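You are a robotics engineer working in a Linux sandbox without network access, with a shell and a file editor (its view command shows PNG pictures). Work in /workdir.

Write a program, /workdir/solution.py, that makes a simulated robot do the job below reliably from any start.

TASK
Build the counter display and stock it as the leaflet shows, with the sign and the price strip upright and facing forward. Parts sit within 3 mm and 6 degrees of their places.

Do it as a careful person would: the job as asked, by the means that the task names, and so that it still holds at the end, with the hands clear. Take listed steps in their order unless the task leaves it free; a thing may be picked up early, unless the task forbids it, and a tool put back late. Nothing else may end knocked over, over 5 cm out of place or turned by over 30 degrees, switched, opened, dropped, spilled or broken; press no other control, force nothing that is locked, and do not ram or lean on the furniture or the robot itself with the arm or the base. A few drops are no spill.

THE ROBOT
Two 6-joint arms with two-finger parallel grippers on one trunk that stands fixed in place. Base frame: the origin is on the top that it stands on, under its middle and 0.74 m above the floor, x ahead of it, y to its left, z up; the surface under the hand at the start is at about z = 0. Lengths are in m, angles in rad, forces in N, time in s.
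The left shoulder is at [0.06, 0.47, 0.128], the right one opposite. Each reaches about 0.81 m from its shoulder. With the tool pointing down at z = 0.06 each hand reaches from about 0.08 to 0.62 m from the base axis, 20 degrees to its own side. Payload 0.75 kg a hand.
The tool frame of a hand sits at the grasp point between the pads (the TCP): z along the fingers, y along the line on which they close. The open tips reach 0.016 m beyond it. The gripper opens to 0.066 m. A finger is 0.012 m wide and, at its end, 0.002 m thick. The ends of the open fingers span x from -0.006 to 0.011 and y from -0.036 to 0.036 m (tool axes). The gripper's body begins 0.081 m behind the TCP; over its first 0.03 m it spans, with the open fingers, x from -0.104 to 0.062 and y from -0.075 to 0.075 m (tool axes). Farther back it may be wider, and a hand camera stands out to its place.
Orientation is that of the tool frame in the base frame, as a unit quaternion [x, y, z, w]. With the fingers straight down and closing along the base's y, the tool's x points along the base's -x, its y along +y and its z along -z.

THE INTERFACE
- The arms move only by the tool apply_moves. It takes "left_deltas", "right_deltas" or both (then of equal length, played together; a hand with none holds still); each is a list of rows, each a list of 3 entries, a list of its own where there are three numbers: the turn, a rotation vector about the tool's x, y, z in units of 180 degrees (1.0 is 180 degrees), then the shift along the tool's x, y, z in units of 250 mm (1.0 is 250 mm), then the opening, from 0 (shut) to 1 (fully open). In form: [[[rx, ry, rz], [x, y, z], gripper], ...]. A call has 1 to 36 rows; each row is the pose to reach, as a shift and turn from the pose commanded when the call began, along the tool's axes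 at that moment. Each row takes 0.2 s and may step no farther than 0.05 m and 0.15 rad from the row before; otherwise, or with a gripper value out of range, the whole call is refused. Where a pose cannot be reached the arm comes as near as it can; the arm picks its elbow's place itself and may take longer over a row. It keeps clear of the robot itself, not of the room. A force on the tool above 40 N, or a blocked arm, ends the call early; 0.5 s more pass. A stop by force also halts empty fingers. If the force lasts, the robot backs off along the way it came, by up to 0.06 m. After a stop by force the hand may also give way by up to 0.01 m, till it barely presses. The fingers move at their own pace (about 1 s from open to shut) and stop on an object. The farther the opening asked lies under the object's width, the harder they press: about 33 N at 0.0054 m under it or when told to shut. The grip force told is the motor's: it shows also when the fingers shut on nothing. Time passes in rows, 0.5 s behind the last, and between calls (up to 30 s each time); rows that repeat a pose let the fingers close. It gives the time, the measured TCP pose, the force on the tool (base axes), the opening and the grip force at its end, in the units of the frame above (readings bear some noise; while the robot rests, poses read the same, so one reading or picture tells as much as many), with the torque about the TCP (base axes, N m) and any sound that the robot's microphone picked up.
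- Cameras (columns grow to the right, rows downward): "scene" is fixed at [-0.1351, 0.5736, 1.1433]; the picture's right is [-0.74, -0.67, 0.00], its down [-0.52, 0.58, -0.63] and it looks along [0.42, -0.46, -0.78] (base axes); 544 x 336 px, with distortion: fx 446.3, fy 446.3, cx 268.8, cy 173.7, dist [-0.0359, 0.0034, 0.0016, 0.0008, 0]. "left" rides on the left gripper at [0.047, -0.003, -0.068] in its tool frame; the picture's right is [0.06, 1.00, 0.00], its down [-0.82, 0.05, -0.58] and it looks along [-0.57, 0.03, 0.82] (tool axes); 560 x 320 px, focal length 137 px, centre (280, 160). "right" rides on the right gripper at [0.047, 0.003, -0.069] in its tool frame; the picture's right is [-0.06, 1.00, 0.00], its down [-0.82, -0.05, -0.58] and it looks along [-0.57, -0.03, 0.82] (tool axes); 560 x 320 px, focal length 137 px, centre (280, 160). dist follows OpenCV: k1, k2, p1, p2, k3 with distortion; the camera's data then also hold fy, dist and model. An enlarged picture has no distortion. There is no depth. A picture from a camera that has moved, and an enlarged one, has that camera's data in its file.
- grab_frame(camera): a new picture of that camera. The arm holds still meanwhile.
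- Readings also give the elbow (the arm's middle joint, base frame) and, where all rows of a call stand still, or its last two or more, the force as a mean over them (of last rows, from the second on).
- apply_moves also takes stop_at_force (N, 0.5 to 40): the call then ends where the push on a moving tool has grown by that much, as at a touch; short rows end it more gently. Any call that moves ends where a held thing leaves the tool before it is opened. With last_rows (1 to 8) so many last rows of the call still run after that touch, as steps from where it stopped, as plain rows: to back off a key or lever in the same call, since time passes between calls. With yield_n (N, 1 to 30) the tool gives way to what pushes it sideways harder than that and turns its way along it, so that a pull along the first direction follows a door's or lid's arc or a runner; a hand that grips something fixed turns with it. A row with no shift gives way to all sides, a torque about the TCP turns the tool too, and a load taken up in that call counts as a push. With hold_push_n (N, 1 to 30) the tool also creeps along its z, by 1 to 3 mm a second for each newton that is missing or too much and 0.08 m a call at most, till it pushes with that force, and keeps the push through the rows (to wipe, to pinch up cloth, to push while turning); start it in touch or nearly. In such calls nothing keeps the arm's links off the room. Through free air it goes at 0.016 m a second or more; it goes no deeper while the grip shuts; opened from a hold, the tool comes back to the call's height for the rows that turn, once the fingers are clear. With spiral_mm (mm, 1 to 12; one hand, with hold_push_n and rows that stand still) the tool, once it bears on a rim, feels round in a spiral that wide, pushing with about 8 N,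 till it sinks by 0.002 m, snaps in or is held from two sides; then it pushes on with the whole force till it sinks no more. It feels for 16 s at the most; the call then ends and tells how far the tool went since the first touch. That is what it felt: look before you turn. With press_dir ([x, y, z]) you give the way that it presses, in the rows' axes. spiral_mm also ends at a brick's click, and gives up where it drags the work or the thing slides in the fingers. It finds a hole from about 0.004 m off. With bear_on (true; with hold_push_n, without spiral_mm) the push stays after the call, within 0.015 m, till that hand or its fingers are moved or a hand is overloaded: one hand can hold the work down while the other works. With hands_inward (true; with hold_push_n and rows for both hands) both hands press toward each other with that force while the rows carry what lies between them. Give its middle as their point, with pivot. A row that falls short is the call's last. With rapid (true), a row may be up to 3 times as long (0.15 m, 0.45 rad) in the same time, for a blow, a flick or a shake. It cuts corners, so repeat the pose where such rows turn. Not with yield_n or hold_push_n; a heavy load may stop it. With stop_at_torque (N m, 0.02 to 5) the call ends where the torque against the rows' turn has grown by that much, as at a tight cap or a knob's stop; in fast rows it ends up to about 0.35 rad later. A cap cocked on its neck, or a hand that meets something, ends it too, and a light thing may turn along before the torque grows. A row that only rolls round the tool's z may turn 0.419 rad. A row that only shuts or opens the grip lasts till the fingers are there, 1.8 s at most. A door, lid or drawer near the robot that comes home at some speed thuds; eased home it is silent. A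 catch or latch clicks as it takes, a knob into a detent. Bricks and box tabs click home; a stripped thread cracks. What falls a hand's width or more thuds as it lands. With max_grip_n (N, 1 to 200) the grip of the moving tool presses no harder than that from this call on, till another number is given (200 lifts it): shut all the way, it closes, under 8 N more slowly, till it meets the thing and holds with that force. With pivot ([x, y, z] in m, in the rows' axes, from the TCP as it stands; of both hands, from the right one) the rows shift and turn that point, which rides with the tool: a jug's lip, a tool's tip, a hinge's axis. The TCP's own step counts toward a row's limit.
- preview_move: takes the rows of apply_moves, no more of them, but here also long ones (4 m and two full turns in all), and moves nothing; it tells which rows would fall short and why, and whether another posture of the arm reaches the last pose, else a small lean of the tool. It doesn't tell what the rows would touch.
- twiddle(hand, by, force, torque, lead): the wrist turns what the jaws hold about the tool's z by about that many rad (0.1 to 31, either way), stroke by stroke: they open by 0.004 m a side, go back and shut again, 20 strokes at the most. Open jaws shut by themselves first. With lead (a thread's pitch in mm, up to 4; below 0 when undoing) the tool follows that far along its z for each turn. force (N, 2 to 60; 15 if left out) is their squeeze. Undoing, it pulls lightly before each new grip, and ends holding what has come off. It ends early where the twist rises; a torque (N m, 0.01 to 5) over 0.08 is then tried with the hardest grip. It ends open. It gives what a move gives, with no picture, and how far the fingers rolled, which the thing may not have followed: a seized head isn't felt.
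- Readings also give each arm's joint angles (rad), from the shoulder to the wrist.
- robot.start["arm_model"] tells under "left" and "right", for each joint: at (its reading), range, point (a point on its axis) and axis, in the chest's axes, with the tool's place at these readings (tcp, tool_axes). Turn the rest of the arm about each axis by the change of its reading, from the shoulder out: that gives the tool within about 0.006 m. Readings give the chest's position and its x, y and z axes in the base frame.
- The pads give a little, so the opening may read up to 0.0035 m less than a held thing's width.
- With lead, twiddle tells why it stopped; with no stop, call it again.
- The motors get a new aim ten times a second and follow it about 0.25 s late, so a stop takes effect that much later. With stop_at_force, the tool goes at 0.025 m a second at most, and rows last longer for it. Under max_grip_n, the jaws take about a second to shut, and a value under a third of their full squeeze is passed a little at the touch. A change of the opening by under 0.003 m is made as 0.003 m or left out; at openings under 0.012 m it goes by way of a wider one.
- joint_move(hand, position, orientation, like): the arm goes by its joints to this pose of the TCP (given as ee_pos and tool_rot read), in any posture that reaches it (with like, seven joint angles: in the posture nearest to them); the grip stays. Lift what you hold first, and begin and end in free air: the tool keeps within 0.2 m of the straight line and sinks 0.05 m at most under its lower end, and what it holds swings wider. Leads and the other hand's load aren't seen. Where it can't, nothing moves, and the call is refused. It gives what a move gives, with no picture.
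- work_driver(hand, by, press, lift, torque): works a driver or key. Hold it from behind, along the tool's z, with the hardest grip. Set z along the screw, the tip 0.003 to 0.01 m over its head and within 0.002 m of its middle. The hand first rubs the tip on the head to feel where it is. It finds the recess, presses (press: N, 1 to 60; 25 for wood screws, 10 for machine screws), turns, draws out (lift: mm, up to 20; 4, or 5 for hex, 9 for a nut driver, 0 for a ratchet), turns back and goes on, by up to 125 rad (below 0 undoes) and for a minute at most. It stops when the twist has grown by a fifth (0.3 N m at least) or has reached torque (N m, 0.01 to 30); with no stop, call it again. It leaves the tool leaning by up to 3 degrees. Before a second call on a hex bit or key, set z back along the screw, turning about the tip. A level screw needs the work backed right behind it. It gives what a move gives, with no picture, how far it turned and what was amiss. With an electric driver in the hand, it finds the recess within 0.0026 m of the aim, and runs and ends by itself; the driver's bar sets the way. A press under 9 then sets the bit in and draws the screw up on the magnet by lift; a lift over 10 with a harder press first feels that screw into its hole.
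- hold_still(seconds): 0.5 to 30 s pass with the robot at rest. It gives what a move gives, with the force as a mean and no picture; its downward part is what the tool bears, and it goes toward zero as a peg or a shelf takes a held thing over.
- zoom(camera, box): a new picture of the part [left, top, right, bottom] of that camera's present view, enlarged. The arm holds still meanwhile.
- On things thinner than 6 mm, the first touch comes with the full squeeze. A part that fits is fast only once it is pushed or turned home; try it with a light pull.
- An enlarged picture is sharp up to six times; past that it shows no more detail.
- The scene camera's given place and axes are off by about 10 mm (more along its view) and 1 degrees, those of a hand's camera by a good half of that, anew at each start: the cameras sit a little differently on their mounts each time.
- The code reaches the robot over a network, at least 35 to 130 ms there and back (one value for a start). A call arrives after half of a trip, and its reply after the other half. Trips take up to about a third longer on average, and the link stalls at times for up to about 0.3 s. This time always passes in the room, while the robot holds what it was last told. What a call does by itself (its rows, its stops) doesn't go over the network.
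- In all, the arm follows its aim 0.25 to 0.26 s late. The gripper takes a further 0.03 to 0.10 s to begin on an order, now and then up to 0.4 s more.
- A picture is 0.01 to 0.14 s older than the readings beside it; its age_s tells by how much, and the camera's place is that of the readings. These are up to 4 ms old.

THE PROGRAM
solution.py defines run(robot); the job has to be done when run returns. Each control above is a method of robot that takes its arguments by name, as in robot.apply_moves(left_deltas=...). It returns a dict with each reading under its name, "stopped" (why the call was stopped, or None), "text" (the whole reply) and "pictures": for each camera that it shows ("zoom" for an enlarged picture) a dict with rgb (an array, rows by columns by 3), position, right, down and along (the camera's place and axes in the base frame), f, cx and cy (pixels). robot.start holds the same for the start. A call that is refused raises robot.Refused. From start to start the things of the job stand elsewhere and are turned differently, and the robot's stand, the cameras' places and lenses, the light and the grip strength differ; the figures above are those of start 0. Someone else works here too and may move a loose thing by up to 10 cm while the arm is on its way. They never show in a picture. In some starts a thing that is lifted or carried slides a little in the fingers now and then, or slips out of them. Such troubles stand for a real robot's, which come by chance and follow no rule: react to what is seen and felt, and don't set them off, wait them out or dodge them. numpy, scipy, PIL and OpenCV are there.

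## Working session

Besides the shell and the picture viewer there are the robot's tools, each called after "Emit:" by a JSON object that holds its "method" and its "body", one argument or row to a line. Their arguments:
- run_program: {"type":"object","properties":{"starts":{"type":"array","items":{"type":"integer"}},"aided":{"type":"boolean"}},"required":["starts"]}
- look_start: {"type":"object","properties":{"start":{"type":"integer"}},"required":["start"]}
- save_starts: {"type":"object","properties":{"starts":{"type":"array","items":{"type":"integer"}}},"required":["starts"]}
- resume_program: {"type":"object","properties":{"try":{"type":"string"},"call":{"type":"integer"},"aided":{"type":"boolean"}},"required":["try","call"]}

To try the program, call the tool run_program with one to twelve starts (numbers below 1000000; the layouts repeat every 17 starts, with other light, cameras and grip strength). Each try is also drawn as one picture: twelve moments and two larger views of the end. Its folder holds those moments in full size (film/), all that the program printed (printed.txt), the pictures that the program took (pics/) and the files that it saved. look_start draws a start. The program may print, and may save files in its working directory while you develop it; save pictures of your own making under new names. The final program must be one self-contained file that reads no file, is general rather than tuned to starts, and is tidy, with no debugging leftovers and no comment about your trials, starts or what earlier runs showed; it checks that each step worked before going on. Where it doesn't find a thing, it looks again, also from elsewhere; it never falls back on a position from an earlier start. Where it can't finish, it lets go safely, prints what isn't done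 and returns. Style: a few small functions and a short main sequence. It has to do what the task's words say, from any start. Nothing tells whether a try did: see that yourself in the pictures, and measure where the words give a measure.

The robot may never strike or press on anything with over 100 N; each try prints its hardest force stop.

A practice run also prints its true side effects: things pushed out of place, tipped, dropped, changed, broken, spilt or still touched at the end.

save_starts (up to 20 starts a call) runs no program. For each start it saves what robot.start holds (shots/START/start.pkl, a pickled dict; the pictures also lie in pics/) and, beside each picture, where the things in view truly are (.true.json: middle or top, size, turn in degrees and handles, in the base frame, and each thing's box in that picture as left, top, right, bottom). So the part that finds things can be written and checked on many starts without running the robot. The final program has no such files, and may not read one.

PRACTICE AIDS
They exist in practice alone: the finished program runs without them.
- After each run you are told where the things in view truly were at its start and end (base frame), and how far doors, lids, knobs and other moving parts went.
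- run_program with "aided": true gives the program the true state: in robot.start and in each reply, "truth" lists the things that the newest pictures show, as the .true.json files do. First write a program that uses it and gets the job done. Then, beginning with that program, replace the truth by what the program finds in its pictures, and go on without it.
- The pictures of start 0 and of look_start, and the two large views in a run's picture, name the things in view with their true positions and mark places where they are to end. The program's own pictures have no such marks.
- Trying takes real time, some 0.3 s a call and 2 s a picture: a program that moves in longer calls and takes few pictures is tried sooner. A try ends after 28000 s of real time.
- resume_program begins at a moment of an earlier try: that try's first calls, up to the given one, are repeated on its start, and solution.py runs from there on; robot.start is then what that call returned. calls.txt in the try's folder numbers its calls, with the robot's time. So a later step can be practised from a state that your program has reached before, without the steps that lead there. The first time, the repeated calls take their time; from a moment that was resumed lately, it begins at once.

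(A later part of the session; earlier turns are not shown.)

```bash
cd /workdir; cat src/3_vision.py src/4_arm.py
```

```text
# ---------------------------------------------------------------- seeing

# hue (degrees) and its spread, least and most chroma, in white-balanced log colour
COLOURS = {'brown': (-39, 11, 0.2, 0.62), 'wood': (-60, 11, 0.18, 0.75), 'blue': (133, 18, 0.3, 9),
           'yellow': (-82, 11, 0.42, 9), 'green': (-141, 9, 0.4, 9), 'lime': (-131, 8, 0.45, 9),
           'orange': (-50, 11, 0.58, 9), 'red': (-3, 15, 0.5, 9), 'teal': (177, 15, 0.35, 9),
           'purple': (62, 18, 0.35, 9), 'bottle': (-17, 18, 0.07, 0.45)}


def soft(x):
    return 0.5 + 0.5 * np.tanh(x)


def log_colour(rgb):
    r, g, b = np.moveaxis(np.log(cv2.GaussianBlur(rgb.astype(np.float32), (0, 0), 0.6) + 4), -1, 0)
    return np.stack([r - g, b - g, (r + g + b) / 3], -1)


def table_colour(rgb):
    pixels = log_colour(rgb).reshape(-1, 3)
    grey = pixels[(norm(pixels[:, :2], axis=1) < 0.25) & (pixels[:, 2] > 4.3)]
    return np.median(grey[grey[:, 2] > np.percentile(grey[:, 2], 30)], 0)


def sample(image, uv):
    u, v = np.moveaxis((uv - 0.5).astype(np.float32), -1, 0)
    return cv2.remap(image, u, v, cv2.INTER_LINEAR, borderMode=cv2.BORDER_REPLICATE)


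def cast(bodies, camera, rays):
    """Where rays first meet the bodies: the depth, the colour, and whether that is a top face."""
    depth, colours, top = np.full(len(rays), np.inf), np.full(len(rays), '', object), np.zeros(len(rays), bool)
    for body in bodies:
        A = inv(body.T) @ camera
        eye, ways = A[:3, 3], rays @ A[:3, :3].T
        near = np.flatnonzero(norm(np.cross(body.shape.centre - eye, ways), axis=1) < body.shape.radius * norm(ways, axis=1))
        for planes, colour, hollow in body.shape.parts if len(near) else ():
            rate = ways[near] @ planes[:, :3].T + 1e-12
            t = -(planes[:, :3] @ eye + planes[:, 3]) / rate
            entries = np.where(rate < 0, t, 0)
            entry = entries.max(1)
            hit = (entry > 0) & (entry < np.where(rate < 0, np.inf, t).min(1)) & (entry < depth[near])
            depth[near[hit]], colours[near[hit]] = entry[hit], colour
            top[near[hit]] = (planes[entries[hit].argmax(1), 2] > 0.9) & (not hollow)
    return depth, colours, top


def hidden(eye, points, balls):
    """Which points lie behind one of the balls (x, y, z, radius)."""
    length = norm(points - eye, axis=1, keepdims=True)
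    to = balls[:, :3] - eye
    along = (points - eye) / length @ to.T
    return (((to ** 2).sum(1) - along ** 2 < (balls[:, 3] + 1.5 * MM) ** 2) & (along > 0) & (along < length)).any(1)


class View:
    """A picture, its camera (a body) and the balls that stand for the robot's parts in it."""

    def __init__(self, picture, camera, white, balls):
        self.rgb, self.camera, self.white, self.balls = picture['rgb'], camera, white, balls
        self.f, self.centre = picture['f'], np.array([picture['cx'], picture['cy']])
        self.size, self.maps = np.array(self.rgb.shape[1::-1]), {}

    def likeness(self, colour):
        """How much each pixel looks like that colour, from 0 to 1; 'light' gives the log brightness."""
        if colour not in self.maps:
            a, b, light = np.moveaxis(log_colour(self.rgb) - self.white, -1, 0)
            chroma = np.hypot(a, b)
            if colour == 'light':
                like = light
            elif colour == 'white':
                like = soft((0.13 - chroma) / 0.04) * np.clip((light + 0.9) / 0.6, 0, 1) * (0.5 + 0.5 * soft(light / 0.12))
            else:
                hue, width, least, most = COLOURS[colour]
                off = (np.arctan2(b, a) / DEG - hue + 180) % 360 - 180
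                like = soft((chroma / least - 1) * 4) * soft((1 - chroma / most) * 8) / (1 + (off / width) ** 4)
                like *= soft((-0.6 - light) / 0.2) if colour == 'bottle' else soft((light + 2.3) / 0.3)
            self.maps[colour] = like.astype(np.float32)
        return self.maps[colour]

    def project(self, points):
        """Pixels, depths and whether they are in the picture."""
        seen = apply(inv(self.camera.T), points)
        uv = self.centre + self.f * seen[..., :2] / np.maximum(seen[..., 2:], 1e-3)
        return uv, seen[..., 2], (seen[..., 2] > 0.02) & (uv > 3).all(-1) & (uv < self.size - 3).all(-1)

    def outline(self, body, bodies):
        """The body's edge points that should show, with their normals and what lies to either side."""
        points = apply(body.T, body.shape.points)
        uv, depth, shown = self.project(points)
        along = self.project(points + 1e-4 * body.shape.tangents @ body.T[:3, :3].T)[0] - uv
        shown &= norm(along, axis=1) > 0.25e-4 * self.f / np.maximum(depth, 1e-3)
        index = np.flatnonzero(shown)
        index = index[~hidden(self.camera.T[:3, 3], points[index], self.balls)]
        uv, depth, along = uv[index], depth[index], along[index]
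        normal = along[:, ::-1] * [-1, 1] / norm(along, axis=1, keepdims=True)
        beside = np.vstack([uv + step * normal for step in (-0.05, 0.05, -2, 2)])
        rays = np.c_[(beside - self.centre) / self.f, np.ones(len(beside))]
        far, colour, top = (x.reshape(4, -1) for x in cast(bodies, self.camera.T, rays))
        keep = (np.abs(np.minimum(far[0], far[1]) - depth) < 0.7 * MM) & ((colour[0] != colour[1]) | (top[0] != top[1]))
        keep &= (colour[:2] == colour[2:]).all(0) & (top[:2] == top[2:]).all(0) & (colour[:2] != None).all(0)
        return index[keep], uv[keep], normal[keep], colour[:2, keep], top[0, keep]

    def edges(self, body, bodies, reach):
        """Seeks each expected edge point within reach (m): the points found, their pixels and normals, the number sought."""
        index, uv, normal, colour, top = self.outline(body, bodies)
        if not len(index):
            return np.zeros((0, 3)), uv, normal, 0
        reach = np.clip(reach * self.f / np.median(self.project(apply(body.T, body.shape.points[index]))[1]), 1.5, 60)
        steps = np.arange(-reach - 3, reach + 3.01, 0.5)
        grid = uv[:, None] + steps[:, None] * normal[:, None]
        rgb = self.rgb.astype(np.float32)
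        profile = sum(sample(rgb, grid + k * normal[:, None, ::-1] * [1, -1]) for k in (-1, 0, 1)) / 3
        slope = norm(profile[:, 3:-1] + profile[:, 4:] - profile[:, 1:-3] - profile[:, :-4], axis=-1)[:, 2:-2] / 2
        side = sample(self.likeness('light'), grid) * ((colour[0] == colour[1]) * np.where(top, 3, -3))[:, None]
        for name in set(colour.ravel()) - {''}:
            side += sample(self.likeness(name), grid) * (1.0 * (colour[0] == name) - (colour[1] == name))[:, None]
        change = np.minimum(side[:, :-10] - side[:, 10:], 1)
        before, here, after, steps = slope[:, :-2], slope[:, 1:-1], slope[:, 2:], steps[5:-5]
        score = ((here >= before) & (here > after) & (here > 4) & (change > 0.2)) * change * np.sqrt(here)
        score *= np.exp(-(steps / reach) ** 2)
        rows = np.flatnonzero(score.max(1) > 0)
        best = rows, score[rows].argmax(1)
        offset = steps[best[1]] + 0.25 * (before - after)[best] / (before - 2 * here + after)[best]
        return body.shape.points[index[rows]], uv[rows] + offset[:, None] * normal[rows], normal[rows], len(index)


def fit(views, free, sought, bodies, reaches=(6, 4, 2.5, 1.5, 1)):
    """Moves the free bodies and cameras (each with its spread) till the edges of the sought bodies lie on those
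    in the pictures. Gives the share of each sought body's edges that was found, and the covariance."""
    block = {body: slice(6 * k, 6 * k + 6) for k, body in enumerate(free)}
    prior = np.diag(1 / np.concatenate(list(free.values())) ** 2)
    moved = np.zeros(len(prior))
    for reach in reaches:
        matches = [(view, body, *view.edges(body, bodies, reach * MM)) for view in views for body in sought]
        for _ in range(4):
            H, g, tally = prior.copy(), prior @ moved, {body: np.array([0, 8]) for body in sought}
            for view, body, points, pixels, normal, count in matches:
                points = apply(body.T, points)
                uv, depth, _ = view.project(points)
                miss = ((uv - pixels) * normal).sum(1)
                pull = np.c_[normal * view.f, -((uv - view.centre) * normal).sum(1)] / depth[:, None] @ view.camera.T[:3, :3].T
                J = np.zeros((len(miss), len(prior)))
                for owner, sign in ((view.camera, -1), (body, 1), (body.parent, 1)):
                    if owner in block:
                        own = sign * pull @ owner.T[:3, :3]
                        J[:, block[owner]] = np.c_[own, np.cross(apply(inv(owner.T), points), own)]
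                scale = np.maximum(0.6, reach * MM * view.f / depth / 3)
                weight = 1 / (scale * (1 + (miss / scale) ** 2)) ** 2
                H, g = H + J.T @ (weight[:, None] * J), g + J.T @ (weight * miss)
                tally[body] += (np.abs(miss) < 1.3 * scale).sum(), count
            step = -np.linalg.solve(H, g)
            moved += step
            for body in free:
                body.local = body.local @ twist(step[block[body]])
    return {body: found / count for body, (found, count) in tally.items()}, inv(H)


CELL = 4 * MM
TABLE = np.stack(np.meshgrid(np.arange(-0.06, 0.74, CELL), np.arange(-0.7, 0.62, CELL), 0, indexing='ij'), -1)[:, :, 0]


def search(shape, rests, views):
    """Poses on the table at which the pictures show the shape's colours, the likeliest first, with their scores."""
    coarse = np.moveaxis(np.mgrid[2:320:4, 2:560:4][::-1], 0, -1).reshape(-1, 2)
    clear = []
    for view in views:
        ends = apply(view.camera.T, np.c_[(coarse - view.centre) / view.f, np.ones(len(coarse))])
        clear.append((~hidden(view.camera.T[:3, 3], ends, view.balls)).reshape(80, 140).astype(np.float32))
    maps = {}

    def evidence(colour, level):
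        if (colour, level) not in maps:
            total, weight = 0, 0.3
            for view, mask in zip(views, clear):
                uv, depth, shown = view.project(TABLE + [0, 0, level * CELL])
                trust = shown * sample(mask, uv / 4) * (0.3 / np.maximum(depth, 0.2))
                total, weight = total + trust * sample(view.likeness(colour), uv), weight + trust
            maps[colour, level] = (total / weight).astype(np.float32)
        return maps[colour, level]

    scores = np.zeros((len(rests), *TABLE.shape[:2]), np.float32)
    for score, rest in zip(scores, rests):
        for point, colour, sign in shape.probes:
            x, y, z = np.round(apply(rest, point) / CELL).astype(int)
            score += sign * np.roll(evidence(colour, max(z, 0)), (-x, -y), (0, 1)) * 2 / len(shape.probes)
    best, found = scores.max(0), []
    for _ in range(8):
        cell = np.unravel_index(best.argmax(), best.shape)
        found.append((pose(TABLE[cell]) @ rests[scores[:, cell[0], cell[1]].argmax()], best[cell]))
        best[norm(TABLE - TABLE[cell], axis=-1) < 0.025] = -1
    for view in views:
        view.maps.clear()
    return found


# ---------------------------------------------------------------- the arms

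UPPER_ARM, FOREARM, HAND, OPEN = np.array([0.05955, 0, 0.3]), 0.3, 0.1997, 0.066
LIMITS = np.array([[-1.3, -1.7, 0.55, -2.95, 0.35, -2.95], [1.32, 1.12, 2.95, 2.95, 2.08, 2.95]])


def finger_balls():
    """Balls that fill one finger: x, y from its inner face, z, radius (mm)."""
    balls = []
    for z in (14.5, 11, 7, 2, -4, -11, -20, -31, -44, -60, -76):
        back = min(16 - z, 71)
        inner, outer, wide = 0.25 + 0.095 * back, 1.85 + 0.41 * back, 5 + 0.32 * back
        radius = max(1.2, (outer - inner) / 2)
        balls += [(2.7 - 0.04 * back + x, outer - radius, z, radius) for x in np.linspace(radius - wide, wide - radius, 4)]
    return np.array(balls) * MM


FINGER = finger_balls()
GRIPPER = MM * np.array([(x, y, -106, 31) for x in (-18, 10) for y in (-54, -18, 18, 54)] + [
    (52, 0, -86, 24), (30, 0, -112, 28), (-96, 0, -123, 42), (-58, 0, -123, 36), (0, 0, -150, 48), (0, 0, -190, 48)])


def hand_balls(T, width):
    fingers = [(FINGER + [0, width / 2, 0, 0]) * [1, sign, 1, 1] for sign in (1, -1)]
    balls = np.vstack([*fingers, GRIPPER])
    return np.c_[apply(T, balls[:, :3]), balls[:, 3]]


def allowed(q):
    return (q > LIMITS[0]).all() and (q < LIMITS[1]).all()


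def camera_pose(picture):
    U, _, V = np.linalg.svd(np.stack([picture['right'], picture['down'], picture['along']], 1))
    return pose(picture['position'], U @ V)


class Arm:
    """One arm: its geometry with the errors found by calibration, and moves that allow for the joints' friction."""

    def __init__(self, robot, name):
        self.robot, self.name, self.sign = robot, name, 1 if name == 'right' else -1
        model, picture = robot.start['arm_model'][name], robot.start['pictures'][name]
        self.shoulder = np.array(model['point'][1]) + [0, 0, robot.start['chest position'][2]]
        self.mount = inv(self.forward(np.delete(model['at'], 2))) @ camera_pose(picture)
        self.white, self.focal = table_colour(picture['rgb'][:160]), picture['f']
        self.lag = np.array([[-1, -2, -3, -2, 0, -2], [1, 30, 9, 2, 4, 2]]) * 1e-3
        self.sightings, self.opening, self.in_step = [], OPEN, False
        self.set_errors(np.zeros(18))
        self.read(robot.start)
        self.aim = self.q.copy()

    def set_errors(self, errors):
        self.errors, self.offsets = errors, errors[:6]
        self.base, self.eye = twist(errors[6:12]), self.mount @ twist(errors[12:])

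    def forward(self, q):
        swing = rz(self.sign * q[0])
        forearm = swing @ ry(q[1] + q[2])
        R = forearm @ rz(self.sign * q[3]) @ ry(q[4]) @ rz(self.sign * q[5])
        return pose(self.shoulder + swing @ ry(q[1]) @ UPPER_ARM + FOREARM * forearm[:, 2] + HAND * R[:, 2], R)

    def tool(self, q):
        return self.base @ self.forward(q + self.offsets)

    @property
    def T(self):
        return self.tool(self.q)

    def joints(self, T):
        """The joint readings at which the tool truly has this pose; the elbow straightens if it is too far."""
        T = inv(self.base) @ T
        wrist, upper = T[:3, 3] - HAND * T[:3, 2] - self.shoulder, norm(UPPER_ARM)
        swing, crook = np.arctan2(wrist[1], wrist[0]), np.arctan2(UPPER_ARM[0], UPPER_ARM[2])
        bend = np.arccos(np.clip((wrist @ wrist - upper ** 2 - FOREARM ** 2) / (2 * upper * FOREARM), -1, 1))
        lift = np.arctan2(norm(wrist[:2]), wrist[2]) - np.arctan2(FOREARM * np.sin(bend), upper + FOREARM * np.cos(bend))
        M = (rz(swing) @ ry(lift + bend)).T @ T[:3, :3]
        return np.array([self.sign * swing, lift - crook, bend + crook, self.sign * np.arctan2(M[1, 2], M[0, 2]),
                         np.arccos(np.clip(M[2, 2], -1, 1)), self.sign * np.arctan2(M[2, 1], -M[2, 0])]) - self.offsets

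    def balls(self, q, width):
        T = self.tool(q)
        shoulder, elbow = apply(self.base, [self.shoulder, self.shoulder + rz(self.sign * q[0]) @ ry(q[1]) @ UPPER_ARM])
        links = np.vstack([np.linspace(T[:3, 3] - HAND * T[:3, 2], elbow, 7), np.linspace(elbow, shoulder, 6)[1:4]])
        return np.vstack([hand_balls(T, width), np.c_[links, np.full(len(links), 0.048)]])

    def refined(self, q, T, turn_error):
        """The rounded joint readings, made finer by a tool pose that was read with them."""
        def gap(q):
            return untwist(inv(T) @ self.forward(q)) / spread(0.1, turn_error)
        J = np.stack([(gap(q + 1e-6 * e) - gap(q)) / 1e-6 for e in np.eye(6)], 1)
        return q - np.linalg.solve(J.T @ J + np.eye(6) / 5e-4 ** 2, J.T @ gap(q))

    def read(self, reply):
        T = pose(reply[self.name + '_ee_pos'], Rotation.from_quat(reply[self.name + '_tool_rot']).as_matrix())
        self.q = self.refined(np.delete(reply[self.name + '_joint angles'], 2), T, 0.06)
        self.width = reply[self.name + '_grip_width']

    def get_in_step(self):
        """Makes the robot's commanded pose the one that is reckoned with here (in free air only)."""
        T = self.forward(self.aim)
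        try:
            self.read(self.robot.joint_move(hand=self.name, position=T[:3, 3].tolist(), like=np.insert(self.aim, 2, 0).tolist(),
                                            orientation=Rotation.from_matrix(T[:3, :3]).as_quat().tolist()))
            self.in_step = True
        except self.robot.Refused:
            pass

    def send(self, aims, **options):
        for first in range(0, len(aims), 36):
            part, back = aims[first:first + 36], inv(self.forward(self.aim))
            steps = [untwist(back @ self.forward(q)) for q in part]
            rows = [[(x[3:] / np.pi).tolist(), (x[:3] / 0.25).tolist(), self.opening / OPEN] for x in steps]
            reply = self.robot.apply_moves(**{self.name + '_deltas': rows}, **options)
            self.read(reply)
            self.aim = part[-1]
            if reply['stopped'] or 'out of reach' in reply['text']:
                self.aim, self.in_step = self.q - self.lag.mean(0), False
                print('!', [v for k, v in reply.items() if 'reach' in k], self.q, part[-1])  #dev
                raise Trouble(f'the {self.name} arm was stopped: {reply["stopped"] or "out of reach"}')

    def follow(self, path, free=True):
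        """Goes through these joint readings, aiming past each by what the joints trail; learns that in free air."""
        aims, at, aim, way, run = [], self.q, self.aim, np.zeros(6), np.zeros(6)
        for q in path:
            moves, sign = np.abs(q - at) > 6e-4, np.sign(q - at)
            run = np.where(moves, run * (sign == way) + np.abs(q - at), run)
            aim = np.where(moves, q - np.where(sign > 0, *self.lag), aim)
            at, way = np.where(moves, q, at), np.where(moves, sign, way)
            aims.append(aim)
        self.send(aims + aims[-1:])
        DEV.setdefault('moves', []).append(dict(arm=self.name, q=self.q, aim=self.aim, way=way, run=run, want=path[-1], free=free, held=self.opening == 0))  #dev
        for j in np.flatnonzero(run > 0.008) if free else ():
            back = int(way[j] < 0)
            self.lag[back, j] += (0.5 if j in (1, 2) else 0.2) * (self.q[j] - self.aim[j] - self.lag[back, j])

    def line(self, A, B, step=0.02):
        x = untwist(inv(A) @ B)
        count = int(max(norm(x[:3]) / step, norm(x[3:]) / 0.08)) + 1
        return [self.joints(A @ twist(x * (k + 1) / count)) for k in range(count)]

    def swing(self, a, b, step=0.028):
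        """The straight way between two postures, in even steps of the tool."""
        share = np.linspace(0, 1, 13)
        tools = [self.forward(a + (b - a) * s) for s in share]
        moves = [untwist(inv(A) @ B) for A, B in zip(tools, tools[1:])]
        length = np.cumsum([0] + [max(norm(x[:3]) / step, norm(x[3:]) / 0.09, 1e-6) for x in moves])
        return [a + (b - a) * s for s in np.interp(np.linspace(0, length[-1], int(length[-1]) + 2)[1:], length, share)]

    def go(self, T, step=0.02, free=True):
        self.follow(self.line(self.T, T, step), free)

    def settle(self, T):
        for _ in range(3):
            if norm((self.T - T)[:3, 3]) > 1.3 * MM:
                self.go(T)

    def jaws(self, opening):
        self.opening = float(np.clip(opening, 0, OPEN))
        self.send([self.aim])

    def calibrate(self):
        """Fits the joints' offsets, the arm's base and the camera's mount to the camera poses that were seen."""
        prior = np.r_[np.full(6, 0.03), spread(np.array([40, 40, 6]), np.array([0.6, 0.6, 4])), spread(np.array([7, 7, 12]), 0.6)]

        def misses(errors):
            self.set_errors(errors)
            return np.concatenate([errors / prior] + [W @ untwist(inv(self.tool(q) @ self.eye) @ T) for q, T, W in self.sightings])
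        self.set_errors(least_squares(misses, self.errors, x_scale=prior, loss='soft_l1', f_scale=2).x)
```

```bash
cd /workdir; cat src/5_things.py src/6_cell.py
```

```text
# ---------------------------------------------------------------- the parts and how to hold them

PINCH = np.array([2.7, 0, 10]) * MM


def pinches(points, azimuths, tilts):
    """Tool poses in a thing's axes that pinch it at one of the points (mm)."""
    return [pose(np.array(point) * MM, lean(azimuth, tilt)) @ pose(-PINCH)
            for point in points for azimuth in azimuths for tilt in tilts]


def yaws(degrees, height=0):
    return [pose((0, 0, height), rz(a * DEG)) for a in degrees]


class Thing(Body):
    """A part of the display. Its seat is in the plinth's axes; it sinks into it by `depth`, the last `drop` by itself."""

    def __init__(self, name, shape, seat, depth, thickness, grasps, rests, alike=(0,), supports=(), drop=0, ahead=0):
        super().__init__(None, shape)
        self.name, self.seat, self.depth, self.thickness = name, pose(np.array(seat) * MM), depth * MM, thickness * MM
        self.grasps, self.rests, self.alike, self.supports = grasps, rests, yaws(alike), supports
        self.round, self.drop, self.ahead = len(alike) > 2, drop * MM, ahead * MM


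def parts_of_display():
    """The parts in the order of the leaflet's steps."""
    racked, tilts, all_round = 4 * MM, range(-60, 61, 10), range(0, 360, 10)
    side_grasps = pinches([(8, 0, 60), (-3, 0, 50), (-20, 0, 28)], (0, 180), range(-70, 71, 10))
    sides = [Thing(f'{name} side', SIDE, (15, y, 6), 14, 6, side_grasps, yaws((90,), racked))
             for name, y in (('right', -105), ('left', 105))]
    white, green = [Thing(f'{colour} board', board_shape(colour, well), (x, 0, z), 13, 48, pinches([(0, 0, 10.5)], (90,), range(-40, 41, 5)),
                          yaws(range(0, 180, 4)), (0, 180), sides, ahead=8) for colour, well, x, z in (('white', 19, -25, 42), ('green', 16, 25, 82))]
    strip = Thing('price strip', STRIP, (-64, 0, 6), 14, 4, pinches([(0, 0, 34), (0, 30, 34)], (90, 270), tilts), yaws((0,), racked), drop=7, ahead=3)
    sign = Thing('sign', SIGN, (61, 0, 110), 40, 4, pinches([(0, y, 76) for y in (0, 25, 50, 75)], (90, 270), tilts), yaws((0,), racked), supports=sides)
    sprays = [Thing('spray', SPRAY, (25, y, 88), 8, 30, pinches([(0, 0, 29)], (0,), tilts), yaws((0,)), all_round, [green]) for y in WELLS]
    jars = [Thing(f'{colour} jar', jar_shape(colour), (-25, y, 48), 8, 36, pinches([(0, 0, 25)], (0,), tilts), yaws((0,)), all_round, [white], ahead=3)
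            for colour, y in zip(('red', 'orange', 'teal', 'purple'), WELLS)]
    return [*sides, white, green, strip, sign, *sprays, *jars]


# ---------------------------------------------------------------- moving about and looking

class Obstacles:
    """What an arm has to keep clear of: the table, bodies, and the balls of the other arm."""

    def __init__(self, bodies, balls=np.array([[0, 0, -1, 0]])):
        parts = [planes @ inv(body.T) for body in bodies for planes, _, hollow in body.shape.parts if not hollow]
        self.planes, self.firsts, self.balls = np.vstack(parts), np.cumsum([0] + [len(p) for p in parts[:-1]]), balls

    def gap(self, balls):
        centres = balls[:, :3]
        solid = np.maximum.reduceat(centres @ self.planes[:, :3].T + self.planes[:, 3], self.firsts, 1).min(1)
        robot = (cdist(centres, self.balls[:, :3]) - self.balls[:, 3]).min(1) - 0.01
        return (np.minimum(np.minimum(solid, robot), centres[:, 2]) - balls[:, 3]).min()


def strain(q):
    """How awkward a posture is: a nearly straight elbow, or joints near their ends."""
    return 4 * max(0, 1.0 - q[2]) ** 2 + 0.5 * (np.maximum(0, 1 - np.minimum(q - LIMITS[0], LIMITS[1] - q) / [0.06, 0.1, 0.1, 0.3, 0.25, 0.3]) ** 2).sum()


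class Cell:
    """The robot and what is known of the table."""

    def __init__(self, robot):
        self.robot, self.arms = robot, [Arm(robot, 'left'), Arm(robot, 'right')]
        self.plinth, self.things, self.fixtures = Body(None, PLINTH), parts_of_display(), []

    def other(self, arm):
        return self.arms[arm is self.arms[0]]

    def bodies(self):
        return [body for body in (self.plinth, *self.things) if body.local is not None]

    def obstacles(self, arm, alone=False, without=None):
        bodies = [body for body in self.bodies() + self.fixtures if body.parent is not arm and body is not without]
        other = self.other(arm)
        return Obstacles(bodies) if alone else Obstacles(bodies, other.balls(other.q, other.width))

    def travel(self, arm, T):
        """Takes the tool and what it holds to a pose, by the joints and round what is in the way."""
        if not arm.in_step:
            arm.get_in_step()
        start, goal, obstacles = arm.q, arm.joints(T), self.obstacles(arm)
        load = np.vstack([np.zeros((0, 3))] + [apply(t.local, t.shape.points[::7]) for t in self.things if t.parent is arm])

        def gap(q):
            return obstacles.gap(np.vstack([arm.balls(q, arm.width), np.c_[apply(arm.tool(q), load), np.zeros(len(load))]]))
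        ends = [(arm.tool(q)[:3, 3], gap(q) - 1.5 * MM) for q in (start, goal)]

        def clear(a, b):
            path = arm.swing(a, b, 0.012)
            for q in RANDOM.permutation(path[:-1]):
                away = [norm(arm.tool(q)[:3, 3] - place) for place, _ in ends]
                if gap(q) < min(0.02, *[room + 0.1 * d for d, (_, room) in zip(away, ends)]) or not (allowed(q) or min(away) < 0.03):
                    return False
            return True
        route = self.route(arm, start, goal, clear, lambda q: allowed(q) and gap(q) > 0.025)
        arm.follow([q for a, b in zip(route, route[1:]) for q in arm.swing(a, b)])

    @staticmethod
    def route(arm, start, goal, clear, roomy):
        """Postures from start to goal with clear ways between them: two trees grow toward each other."""
        trees = [[start]], [[goal]]
        if clear(start, goal):
            return [start, goal]
        for attempt in range(1500):
            reach = 0.03 + attempt * 2e-4
            between = arm.tool(start + (goal - start) * np.clip(RANDOM.uniform(-0.3, 1.3), 0, 1))
            q = arm.joints(raised(between, RANDOM.uniform(0, 4 * reach)) @ twist(RANDOM.normal(0, 1, 6) * np.repeat([reach / 2, reach * 2], 3)))
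            if roomy(q):
                links = [next((way + [q] for way in sorted(tree, key=lambda way: len(way) + norm(way[-1] - q))[:4] if clear(way[-1], q)), None)
                         for tree in trees]
                if all(links):
                    return links[0] + links[1][-2::-1]
                for tree, way in zip(trees, links):
                    tree += [way] * bool(way)
        raise Trouble(f'no clear way for the {arm.name} arm')

    def park(self, arm):
        T = pose((0.27, -0.5 * arm.sign, 0.24), lean(0, 10))
        if norm(arm.T[:3, 3] - T[:3, 3]) > 0.02:
            self.travel(arm, T)

    def robot_balls(self, arm, q):
        """The robot's parts that can hide something from this arm's camera."""
        other = self.other(arm)
        return np.vstack([hand_balls(arm.tool(q), arm.width)[:2 * len(FINGER)], other.balls(other.q, other.width)])

    def look(self, arm, points=None, camera=None):
        """A picture from the arm's camera, enlarged round the points if there are any."""
        if points is None:
            picture = self.robot.grab_frame(camera=arm.name)['pictures'][arm.name]
        else:
            seen = apply(inv(arm.T @ arm.eye), points)
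            uv = np.clip([280, 160] + arm.focal * seen[:, :2] / np.maximum(seen[:, 2:], 0.01), 0, [560, 320])
            half = np.array([280, 160]) * np.clip(((np.ptp(uv, axis=0) + 14) / [560, 320]).max(), 1 / 5, 1)
            middle = np.clip((uv.min(0) + uv.max(0)) / 2, half, [560, 320] - half)
            picture = self.robot.zoom(camera=arm.name, box=[*(middle - half).tolist(), *(middle + half).tolist()])['pictures']['zoom']
        arm.q = arm.refined(arm.q, camera_pose(picture) @ inv(arm.mount), 0.012)
        view = View(picture, camera or Body(arm.T @ arm.eye), arm.white, self.robot_balls(arm, arm.q))
        view.arm, view.q = arm, arm.q
        return view

    def viewpoints(self, arm, target, distances, tilts, count=400):
        """Random free poses of the tool whose camera sees the target just beside the fingertips."""
        obstacles = self.obstacles(arm)
        for _ in range(count):
            R = lean(RANDOM.uniform(0, 360), RANDOM.uniform(*tilts), RANDOM.uniform(-180, 180))
            T = pose(target - R @ (arm.eye[:3, 3] + np.array([-0.15, 0, 0.99]) * RANDOM.uniform(*distances)), R)
            q = arm.joints(T)
            if allowed(q) and strain(q) < 0.6 and obstacles.gap(arm.balls(q, OPEN)) > 0.022:
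                yield T, q

    def foresee(self, arm, q):
        """The view that the arm's camera would have in that posture."""
        blank = {'rgb': np.zeros((320, 560, 3), np.uint8), 'f': arm.focal, 'cx': 280, 'cy': 160}
        return View(blank, Body(arm.tool(q) @ arm.eye), arm.white, self.robot_balls(arm, q))

    def in_sight(self, view, points):
        """The share of the points that the view shows."""
        _, depth, shown = view.project(points)
        rays = apply(inv(view.camera.T), points) / depth[:, None]
        return np.mean(shown & ~hidden(view.camera.T[:3, 3], points, view.balls) & (cast(self.bodies(), view.camera.T, rays)[0] > depth - 3 * MM))

    def visit(self, arm, choices):
        """Goes to the best of the (score, pose) choices to which there is a way."""
        for _, T in sorted(choices, key=lambda choice: -choice[0])[:4]:
            try:
                return self.travel(arm, T)
            except Trouble as trouble:
                print('visit', trouble)  #dev
                continue
        raise Trouble(f'the {arm.name} arm finds no place to look from')

    # ------------------------------------------------------------ getting to know the table

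    def sight_plinth(self, arm):
        """Looks at the plinth, and from where it shows learns where the arm's camera and fingers truly are."""
        view = self.look(arm)
        if len(arm.sightings) < 3:
            found, score = search(PLINTH, yaws(range(-30, 31, 3)), [view])[0]
            print('search', round(score, 2), end=' ')  #dev
            if score < 0.2:
                return
            view.camera.put((found if self.plinth.local is None else self.plinth.T) @ inv(found) @ view.camera.T)
        plinth = Body(found if self.plinth.local is None else self.plinth.T, PLINTH)
        share, covariance = fit([view], {view.camera: spread(15, 4)}, [plinth], [plinth], (20, 14, 8, 4, 2, 2))
        print('cal', arm.name, round(share[plinth], 2), dev_gap(arm.T @ arm.eye, view.camera.T))  #dev
        if share[plinth] > 0.5:
            self.plinth.put(plinth.T)
            arm.sightings.append((arm.q, view.camera.T, np.linalg.cholesky(inv(covariance + np.diag(spread(0.4, 0.12) ** 2))).T))
            arm.calibrate()

    def find_plinth(self):
        for arm in self.arms:
            self.sight_plinth(arm)
        T = self.plinth.T
        unknown = Shape(box(-700, 700, -900, 900, 0, 85, None), box(-85, 135, 160, 410, 0, 155, None), pitch=2000)
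        self.fixtures = [Body(T, unknown), Body(T @ pose((0.13, -0.37, 0)), LEAFLET), Body(T @ pose((0.13, -0.29, 0)), LEAFLET),
                         Body(pose((0.45, 0.7, 0)), LEAFLET), Body(self.arms[0].base, POLE)]

    def calibrate(self, arm):
        """Looks at the plinth from many sides."""
        self.park(self.other(arm))
        outline = apply(self.plinth.T, PLINTH.points[::25])
        for _ in range(14):
            choices = []
            for T, q in self.viewpoints(arm, apply(self.plinth.T, (0, 0, 0.02)), (0.2, 0.32), (0, 50), 500):
                novelty = min([norm((q - seen) * [3, 2, 2, 1, 1, 0.5]) for seen, _, _ in arm.sightings] or [1])
                choices.append((self.in_sight(self.foresee(arm, q), outline) ** 3 * min(novelty, 1.5) - 0.03 * norm(q - arm.q), T))
            self.visit(arm, choices)
            self.sight_plinth(arm)
            if len(arm.sightings) >= 9:
                return
        raise Trouble(f'the {arm.name} camera does not make out the plinth')
```

```bash
cd /workdir; cat src/7_job.py src/dev.py src/exp1.py build.py
```

```text
# ---------------------------------------------------------------- handling the parts

CLEAR, HOVER, GAPE = 0.05, 8 * MM, 16 * MM
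ON_TABLE = spread(np.array([10, 10, 0.3]), np.array([0.1, 0.1, 5]))
SLIDE = spread(np.array([6, 0.3, 6]), np.array([0.5, 10, 0.5]))
LOOSE, CAMERA = spread(1, 0.8), spread(1.5, 0.4)


class Builder(Cell):

    def station(self, arm, thing, T, grasp, gape, obstacles):
        """What it costs to take or leave the thing at that pose with that grasp; infinite where it can't be done."""
        postures = []
        for height in np.linspace(max(CLEAR, thing.depth + 0.025), 0, 4):
            postures.append(arm.joints(raised(T @ grasp, height)))
            if not allowed(postures[-1]) or np.abs(postures[-1] - postures[0]).max() > 1:
                return np.inf
        gap = min(obstacles.gap(arm.balls(q, thing.thickness + gape)) for q in postures)
        return np.inf if gap < 0 else max(map(strain, postures)) + 2 * max(0, 1 - gap / 0.008) ** 2

    def plan(self, thing, start, end, arms):
        """The cheapest way to move the thing between two poses with one grasp: cost, arm, grasp, and the two poses."""
        plans, itself = [], Obstacles([Body(raised(np.eye(4), 1), thing.shape)])
        for arm in arms:
            obstacles = self.obstacles(arm, alone=True, without=thing)
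            for grasp in thing.grasps:
                if itself.gap(hand_balls(raised(grasp, 1), 0)[-len(GRIPPER):]) < -3 * MM:
                    continue
                cost, ends = 1.2 * (1 + grasp[2, 2]) + 0.3 * (grasp[2, 0] > 0.01) + 8 * norm(apply(grasp, PINCH) - apply(thing.grasps[0], PINCH)), []
                for T, height, gape in ((end, thing.drop, 4 * MM), (start, 0, GAPE)):
                    costs = [self.station(arm, thing, raised(T @ turn, height), grasp, gape, obstacles) for turn in thing.alike]
                    cost, ends = cost + min(costs), [T @ thing.alike[np.argmin(costs)]] + ends
                    if cost == np.inf:
                        break
                else:
                    plans.append((cost, arm, grasp, *ends))
        return min(plans, key=lambda plan: plan[0], default=(np.inf,))

    def corners(self, body):
        return apply(body.T, body.shape.points[::5])

    def pick(self, arm, thing, grasp):
        self.park(self.other(arm))
        self.travel(arm, raised(thing.T @ grasp, CLEAR))
        arm.jaws(thing.thickness + GAPE)
        for height, reaches in ((0.022, (8, 5, 3, 1.5, 1)), (0, (3, 1.5, 1))):
            before = thing.T  #dev
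            share, _ = fit([self.look(arm, self.corners(thing))], {thing: ON_TABLE}, [thing], self.bodies(), reaches)
            print('pick look', round(share[thing], 2), dev_gap(before, thing.T))  #dev
            arm.go(raised(thing.T @ grasp, height), 0.012)
        arm.settle(thing.T @ grasp)
        arm.jaws(0)
        off = untwist(inv(thing.T @ grasp) @ arm.T) * [1, 0, 1, 0, 1, 0]
        print('grip', arm.width, dev_gap(thing.T @ grasp, arm.T))  #dev
        thing.put(arm.T @ inv(grasp @ twist(off)), arm)
        arm.go(raised(arm.T, thing.depth + 0.025), 0.01)

    def seat_of(self, thing):
        """Where the thing's seat now is, going by what bears it."""
        seat, shifts = self.plinth.T @ thing.seat, [np.zeros(3)] * (not thing.supports)
        for support in thing.supports:
            touch = np.clip(apply(inv(support.seat), thing.seat[:3, 3] + [0, 0, thing.depth]), support.shape.points.min(0), support.shape.points.max(0))
            shifts.append(apply(support.T, touch) - apply(self.plinth.T @ support.seat, touch))
        return pose(np.mean(shifts, 0) * [1, 1, 0]) @ seat

    def watch(self, holder, thing):
        """Brings the free arm's camera to where it sees the held thing's foot broadside, from another side than the holder's."""
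        arm, foot = self.other(holder), thing.T[:3, 3]
        low = apply(thing.T, RANDOM.permutation(thing.shape.points[thing.shape.points[:, 2] < 0.03])[:40])
        length = np.linalg.svd(low - low.mean(0))[2][0] * (not thing.round)
        around = apply(self.plinth.T, PLINTH.points[::20])
        own, choices = foot - (holder.T @ holder.eye)[:3, 3], []
        for T, q in self.viewpoints(arm, foot, (0.18, 0.33), (25, 80), 1500):
            view = self.foresee(arm, q)
            way = foot - view.camera.T[:3, 3]
            angles = norm(np.cross(way, own)) / norm(way) / norm(own) * (1 - 0.9 * (way @ length / norm(way)) ** 2)
            choices.append((self.in_sight(view, low) * self.in_sight(view, around) ** 0.5 * angles / norm(way) ** 0.3, T))
        self.visit(arm, choices)

    def fit_held(self, arm, thing, views, free={}, sought=()):
        """Finds how the thing sits in the fingers, trying further turns and shifts between them if the first fit is poor."""
        pinch = Body(arm.T @ pose(PINCH))
        thing.put(thing.T, pinch)
        free = free | {pinch: SLIDE, thing: LOOSE}
        before, results = {body: body.local for body in free}, []
        for turn in (0, 7, -7, 15, -15, 25, -25):
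            for body in free:
                body.local = before[body]
            pinch.local = pinch.local @ pose(turn=ry(turn * DEG))
            share, _ = fit(views, free, [thing, *sought], self.bodies(), (9, 6, 4, 2.5, 1.5, 1))
            results.append((share[thing], {body: body.local for body in free}))
            print('  held', turn, dev_gap(before[pinch] @ before[thing], thing.T), *[f"{getattr(b, 'name', 'plinth')} {share[b]:.2f} {dev_gap(before[b], b.local) if b is not thing else ''}" for b in share])  #dev
            if share[thing] > 0.65:
                break
        share, poses = max(results, key=lambda result: result[0])
        for body in free:
            body.local = poses[body]
        thing.put(thing.T, arm)
        dev_show(self, views, [thing, *sought])  #dev
        return share

    def measure(self, holder, thing):
        """Finds from both hands' cameras just where the held thing and its seat are."""
        views, foot = [], apply(thing.T, thing.shape.points[thing.shape.points[:, 2] < 0.04][::5])
        for arm in self.arms:
            views.append(self.look(arm, np.vstack([self.corners(self.plinth), self.corners(thing)])))
            if thing.shape.radius < 0.1:
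                views.append(self.look(arm, np.vstack([foot, foot - [0, 0, HOVER + 5 * MM]]), views[-1].camera))
        built = [t for t in self.things if t.parent is self.plinth and not t.round]
        free = {view.camera: CAMERA for view in views} | {t: LOOSE for t in built} | {self.plinth: ON_TABLE / 4}
        return self.fit_held(holder, thing, views, free, [self.plinth, *built])

    def heights(self, thing, seat):
        """How far each point of the thing's foot is above where it belongs."""
        foot = thing.shape.points[thing.shape.points[:, 2] < 0.1 * MM]
        return (apply(thing.T, foot) - apply(seat, foot))[:, 2]

    def peck(self, arm, thing, seat, wide):
        """Tries the opening lightly, a little to one side or the other, till the thing sinks in."""
        for _ in range(3):
            aside = pose(np.r_[RANDOM.normal(0, wide, 2), 0]) @ seat
            arm.go(raised(aside, thing.depth + 3 * MM) @ inv(thing.local), 0.005)
            above = dev_gap(raised(seat, thing.depth), thing.T)  #dev
            arm.go(raised(aside, thing.depth - 4 * MM) @ inv(thing.local), 0.003, free=False)
            print('peck', above, dev_gap(raised(seat, thing.depth), thing.T))  #dev
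            if self.heights(thing, seat).mean() < thing.depth - 2 * MM:
                return True

    def insert(self, arm, thing, seat):
        for attempt in range(10):
            self.measure(arm, thing)
            heights = self.heights(thing, seat())
            print('heights', (heights.min() / MM).round(1), (heights.max() / MM).round(1), dev_gap(seat(), thing.T))  #dev
            if heights.max() < thing.drop + 2 * MM:
                return
            if heights.max() < thing.depth - 2 * MM or self.peck(arm, thing, seat(), min(attempt, 4) * 0.12 * MM):
                arm.go(raised(seat(), thing.drop - 1 * MM) @ inv(thing.local), 0.004, free=False)
        raise Trouble(f'the {thing.name} does not go in')

    def move(self, thing, end):
        cost, arm, grasp, start, goal = self.plan(thing, thing.T, end(), self.arms)
        print('==', thing.name, arm.name, round(cost, 2), 'tilt', round(np.degrees(np.arcsin(-grasp[2, 0]))), (apply(grasp, PINCH) / MM).round(), arm.joints(goal @ grasp).round(2))  #dev
        turn = inv(end()) @ goal
        thing.put(start)
        self.pick(arm, thing, grasp)
        self.fit_held(arm, thing, [self.look(arm, self.corners(thing))])
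        front = pose(self.plinth.T[:3, 0] * -thing.ahead)
        self.travel(arm, front @ front @ raised(end() @ turn, thing.depth + 0.025) @ inv(thing.local))
        self.fit_held(arm, thing, [self.look(arm, self.corners(thing))])
        arm.go(front @ raised(end() @ turn, thing.depth + HOVER) @ inv(thing.local), 0.008)
        self.watch(arm, thing)
        self.insert(arm, thing, lambda: end() @ turn)
        arm.jaws(thing.thickness + 5 * MM)
        thing.put(end(), self.plinth)
        arm.go(raised(arm.T, CLEAR), 0.012)
        arm.jaws(OPEN)


import pickle
np.set_printoptions(precision=2, suppress=True, linewidth=200)
DEV = dict(shots=0)
def dev_gap(A, B):
    x = untwist(inv(A) @ B)
    return '[%.1f %.1f %.1f | %.1f %.1f %.1f]' % (*(x[:3] / MM), *(x[3:] / DEG))
def dev_draw(cell, view, sought, reach=1):
    im = cv2.resize(np.ascontiguousarray(view.rgb[..., ::-1]), None, fx=2, fy=2, interpolation=cv2.INTER_CUBIC)
    for body in sought:
        index, uv, *_ = view.outline(body, cell.bodies())
        for u in uv: cv2.circle(im, (int(2 * u[0]), int(2 * u[1])), 2, (0, 0, 255), -1)
        points, pixels, normal, count = view.edges(body, cell.bodies(), reach * MM)
        for u in pixels: cv2.circle(im, (int(2 * u[0]), int(2 * u[1])), 1, (0, 255, 0) , -1)
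    return im
def dev_show(cell, views, sought, tag='fit'):
    pickle.dump(dict(views=[dict(png=cv2.imencode('.png', v.rgb)[1], f=v.f, c=v.centre, T=v.camera.T, cam=id(v.camera), white=v.white, balls=v.balls) for v in views],
                     poses=[b.T if b.local is not None else None for b in (cell.plinth, *cell.things)], sought=[(cell.plinth, *cell.things).index(b) for b in sought]), open('%s%02d.pkl' % (tag, DEV['shots']), 'wb'))
    ims = [dev_draw(cell, v, sought) for v in views]
    ims += [ims[0] * 0] * (len(ims) % 2 if len(ims) > 1 else 0)
    im = ims[0] if len(ims) == 1 else np.vstack([np.hstack(ims[k:k + 2]) for k in range(0, len(ims), 2)])
    cv2.imwrite('%s%02d.jpg' % (tag, DEV['shots']), im, [cv2.IMWRITE_JPEG_QUALITY, 85]); DEV['shots'] += 1
def dev_truth(cell, truth):
    names = {'right side': 'stepped side', 'left side': 'stepped side', 'white board': 'white step board', 'green board': 'green step board', 'price strip': 'yellow price strip', 'sign': 'blue header sign', 'spray': 'sealed spray'}
    pool = sorted(truth, key=lambda t: t['centre'][0] if t['name'] == 'stepped side' else -t['centre'][1])
    P = [t for t in pool if t['name'] == 'display plinth'][0]
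    W = cell.plinth.T @ inv(pose((*P['centre'][:2], 0), rz((P['yaw'] + 90) * DEG)))
    out = {}
    for thing in cell.things:
        name = names.get(thing.name, thing.name.replace(' jar', ' balm jar'))
        t = next((t for t in pool if t['name'] == name), None)
        if t is None: print('no truth', name); continue
        pool.remove(t)
        T = pose((*t['centre'][:2], round(t['foot_top_z'][0], 3) if t['foot_top_z'][0] < 0.002 else 0.004), rz((t['yaw'] + 90) * DEG))
        if 'side' in name: T = T @ pose((0.004, 0, 0))
        out[thing] = W @ T
    return out
def run(robot):
    try: go(robot)
    finally: pickle.dump(DEV, open('dev.pkl', 'wb'))
def go(robot):
    job = Builder(robot)
    job.find_plinth()
    for arm in job.arms: job.calibrate(arm)
    for thing, T in dev_truth(job, robot.start['truth']).items(): thing.put(T)
    job.fixtures = [Body(job.plinth.T @ pose((0, 0.285, 0)), RACK), Body(job.plinth.T @ pose((0.18, -0.32, 0)), LEAFLET), *job.fixtures[-2:]]
    right, left, white, green, strip, sign, *goods = job.things
    for thing in job.things:
        if job.plan(thing, thing.T, job.seat_of(thing), job.arms)[0] > 4:
            if thing is not right: print('== skip', thing.name); continue
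            job.move(right, lambda: job.plinth.T @ left.seat)
        job.move(thing, lambda: job.seat_of(thing))
    for arm in job.arms: job.park(arm)
"""python3 build.py [extra files in src] ; 'final' strips the dev lines"""
import sys,glob,re
final='final' in sys.argv
extra=[a for a in sys.argv[1:] if a!='final']
files=sorted(glob.glob('src/[0-9]_*.py'))+([] if final else ['src/dev.py'])+['src/%s.py'%e for e in extra]
s=''.join(open(f).read() for f in files)
if final: s=''.join(l for l in s.splitlines(True) if not l.rstrip().endswith('#dev'))
open('solution.py','w').write(s); compile(s,'solution.py','exec'); print(len(s.splitlines()),'lines')
```

```bash
cd /workdir; python3 build.py exp1
```

```text
941 lines
```

Emit:
{"method": "run_program", "body": {
  "starts": [13],
  "aided": true
}}

```text
start 13: the program ran to its end; ended at 1029 s after 517 calls; force stops 0; side effects: none; picture: runs/014_start13/film.png
truly, at the start (base frame, m): stepped side middle [0.301, 0.261, 0.076], turned 0.0 degrees; stepped side middle [0.371, 0.261, 0.076], turned 0.0 degrees; blue header sign middle [0.441, 0.265, 0.047], turned -90.0 degrees; yellow price strip middle [0.241, 0.265, 0.022], turned -90.0 degrees; white step board middle [0.224, -0.284, 0.007], turned -93.0 degrees; green step board middle [0.307, -0.345, 0.007], turned -91.0 degrees; red balm jar middle [0.08, -0.274, 0.017], turned -157.0 degrees; sealed spray middle [0.574, 0.037, 0.039], turned 55.0 degrees; orange balm jar middle [0.448, 0.027, 0.017], turned 4.0 degrees; sealed spray middle [0.443, -0.234, 0.039], turned -64.0 degrees; teal balm jar middle [0.435, -0.488, 0.017], turned 34.0 degrees; sealed spray middle [0.462, 0.099, 0.039], turned -90.0 degrees; purple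 balm jar middle [0.456, -0.173, 0.017], turned -83.0 degrees; sealed spray middle [0.4, -0.414, 0.039], turned -135.0 degrees; display plinth middle [0.316, -0.02, 0.01], turned -90.0 degrees; display leaflet middle [0.594, -0.339, 0.133], turned -89.0 degrees
truly, at the end (base frame, m): stepped side middle [0.328, -0.123, 0.078], turned -90.0 degrees; stepped side middle [0.327, 0.087, 0.078], turned -90.0 degrees; blue header sign middle [0.377, -0.017, 0.153], turned -90.0 degrees; yellow price strip middle [0.252, -0.018, 0.024], turned -90.0 degrees; white step board middle [0.293, -0.019, 0.049], turned -90.0 degrees; green step board middle [0.343, -0.018, 0.089], turned 90.0 degrees; sealed spray middle [0.342, 0.007, 0.126], turned 126.0 degrees; orange balm jar middle [0.293, 0.005, 0.064], turned 166.0 degrees; sealed spray middle [0.343, -0.044, 0.126], turned -57.0 degrees; teal balm jar middle [0.294, -0.044, 0.064], turned -62.0 degrees; sealed spray middle [0.343, 0.057, 0.126], turned 20.0 degrees; purple balm jar middle [0.294, -0.094, 0.064], turned -119.0 degrees; sealed spray middle [0.343, -0.092, 0.126], turned -62.0 degrees; spindle middle [0.436, 0.6, 0.048], turned 90.0 degrees; green crossbar middle [0.336, 0.63, 0.008], turned -86.0 degrees; brass thumb nut middle [0.436, 0.705, 0.038], turned 90.0 degrees
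2.6 [-0.2 -1.8 12.5 | -0.1 -0.0 -0.4]
peck [0.5 0.3 4.2 | 0.2 -0.2 -0.1] [-0.1 0.1 -3.6 | 0.1 -0.1 -0.0]
  held 0 [-0.2 0.2 -0.0 | 0.5 0.3 -0.2] teal jar 0.69  plinth 0.60 [0.2 -0.3 -0.0 | -0.0 -0.0 -0.0] right side 0.70 [0.1 -0.2 -0.3 | -0.0 0.1 0.1] left side 0.85 [-0.0 0.1 0.1 | -0.0 0.1 0.1] white board 0.88 [0.1 0.0 -0.0 | -0.0 -0.1 0.0] green board 0.81 [-0.6 0.3 0.5 | -0.1 0.2 -0.0] price strip 0.97 [0.3 -0.2 0.1 | -0.1 -0.4 -0.0] sign 0.87 [0.0 0.1 0.1 | -0.0 0.1 -0.0]
heights -0.6 -0.2 [0.0 0.2 -0.4 | 0.6 0.2 -0.1]
== purple jar right 0.17 tilt 30 [ 0.  0. 25.] [ 1.13  0.14  2.   -0.48  0.64  0.94]
pick look 0.73 [-0.2 0.2 0.4 | 0.0 -0.0 -0.3]
pick look 0.84 [-0.0 -0.0 0.3 | 0.0 -0.0 -0.7]
grip 0.0347 [-0.8 -0.3 -0.0 | -0.2 -0.1 -0.0]
  held 0 [-0.1 0.7 1.0 | 0.4 1.9 -0.0] purple jar 0.62 
  held 7 [-0.2 0.7 1.0 | 0.4 1.9 -0.0] purple jar 0.62 
  held -7 [2.2 0.7 1.0 | -0.2 -18.2 -0.2] purple jar 0.48 
  held 15 [-0.2 0.7 1.0 | 0.3 2.0 -0.0] purple jar 0.63 
  held -15 [2.0 0.6 1.1 | -0.4 -18.1 -0.1] purple jar 0.45 
  held 25 [-9.8 0.6 4.7 | 0.1 43.8 0.0] purple jar 0.58 
  held -25 [6.7 1.2 -0.4 | -0.1 -20.8 -0.0] purple jar 0.40 
  held 0 [0.8 -0.2 -0.4 | 0.1 -2.8 0.0] purple jar 0.58 
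  held 7 [0.7 -0.2 -0.4 | 0.1 -2.8 0.0] purple jar 0.58 
  held -7 [0.9 -0.2 -0.4 | -0.0 -2.9 0.0] purple jar 0.62 
  held 15 [0.9 -0.2 -0.4 | 0.0 -2.9 0.0] purple jar 0.60 
  held -15 [0.4 -0.4 0.8 | -1.3 -19.6 -0.1] purple jar 0.56 
  held 25 [-8.8 -0.1 3.0 | 0.2 41.4 -0.2] purple jar 0.60 
  held -25 [6.4 0.6 -1.0 | 0.1 -22.9 0.2] purple jar 0.45 
  held 0 [-0.8 -0.0 0.2 | -0.4 0.6 -0.0] purple jar 0.70  plinth 0.58 [-0.6 -0.4 -0.0 | 0.0 -0.0 0.1] right side 0.70 [-0.1 -0.2 0.1 | -0.3 -0.2 -0.0] left side 0.78 [-0.1 -0.3 -0.3 | -0.2 -0.4 -0.0] white board 0.87 [-0.1 -0.0 -0.1 | -0.2 -0.2 0.1] green board 0.82 [0.7 0.9 -0.1 | -0.1 -0.0 -1.0] price strip 0.96 [0.3 0.7 -0.0 | -0.0 -0.7 0.1] sign 0.84 [0.5 -0.2 -0.3 | -0.2 0.3 -0.2]
heights 18.7 18.9 [1.1 2.5 18.8 | 0.2 0.1 -0.4]
peck [0.3 -0.5 3.4 | 0.2 0.2 -0.3] [0.6 -0.3 -3.9 | -0.0 -0.1 -0.1]
  held 0 [-0.4 0.0 -0.6 | 0.3 0.4 0.1] purple jar 0.74  plinth 0.52 [0.2 0.3 -0.0 | 0.0 -0.0 0.1] right side 0.71 [0.1 -0.1 -0.0 | -0.1 -0.3 -0.0] left side 0.77 [0.0 0.1 -0.2 | -0.1 -0.2 -0.1] white board 0.81 [0.0 0.1 -0.1 | 0.0 0.1 0.0] green board 0.93 [1.3 -0.7 -0.2 | -0.0 -0.1 0.0] price strip 0.96 [0.1 0.2 0.0 | 0.1 -0.4 0.0] sign 0.85 [0.0 -0.1 0.1 | -0.1 -0.0 -0.0]
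heights -0.5 -0.3 [0.5 -0.6 -0.4 | 0.3 0.1 0.1]
```

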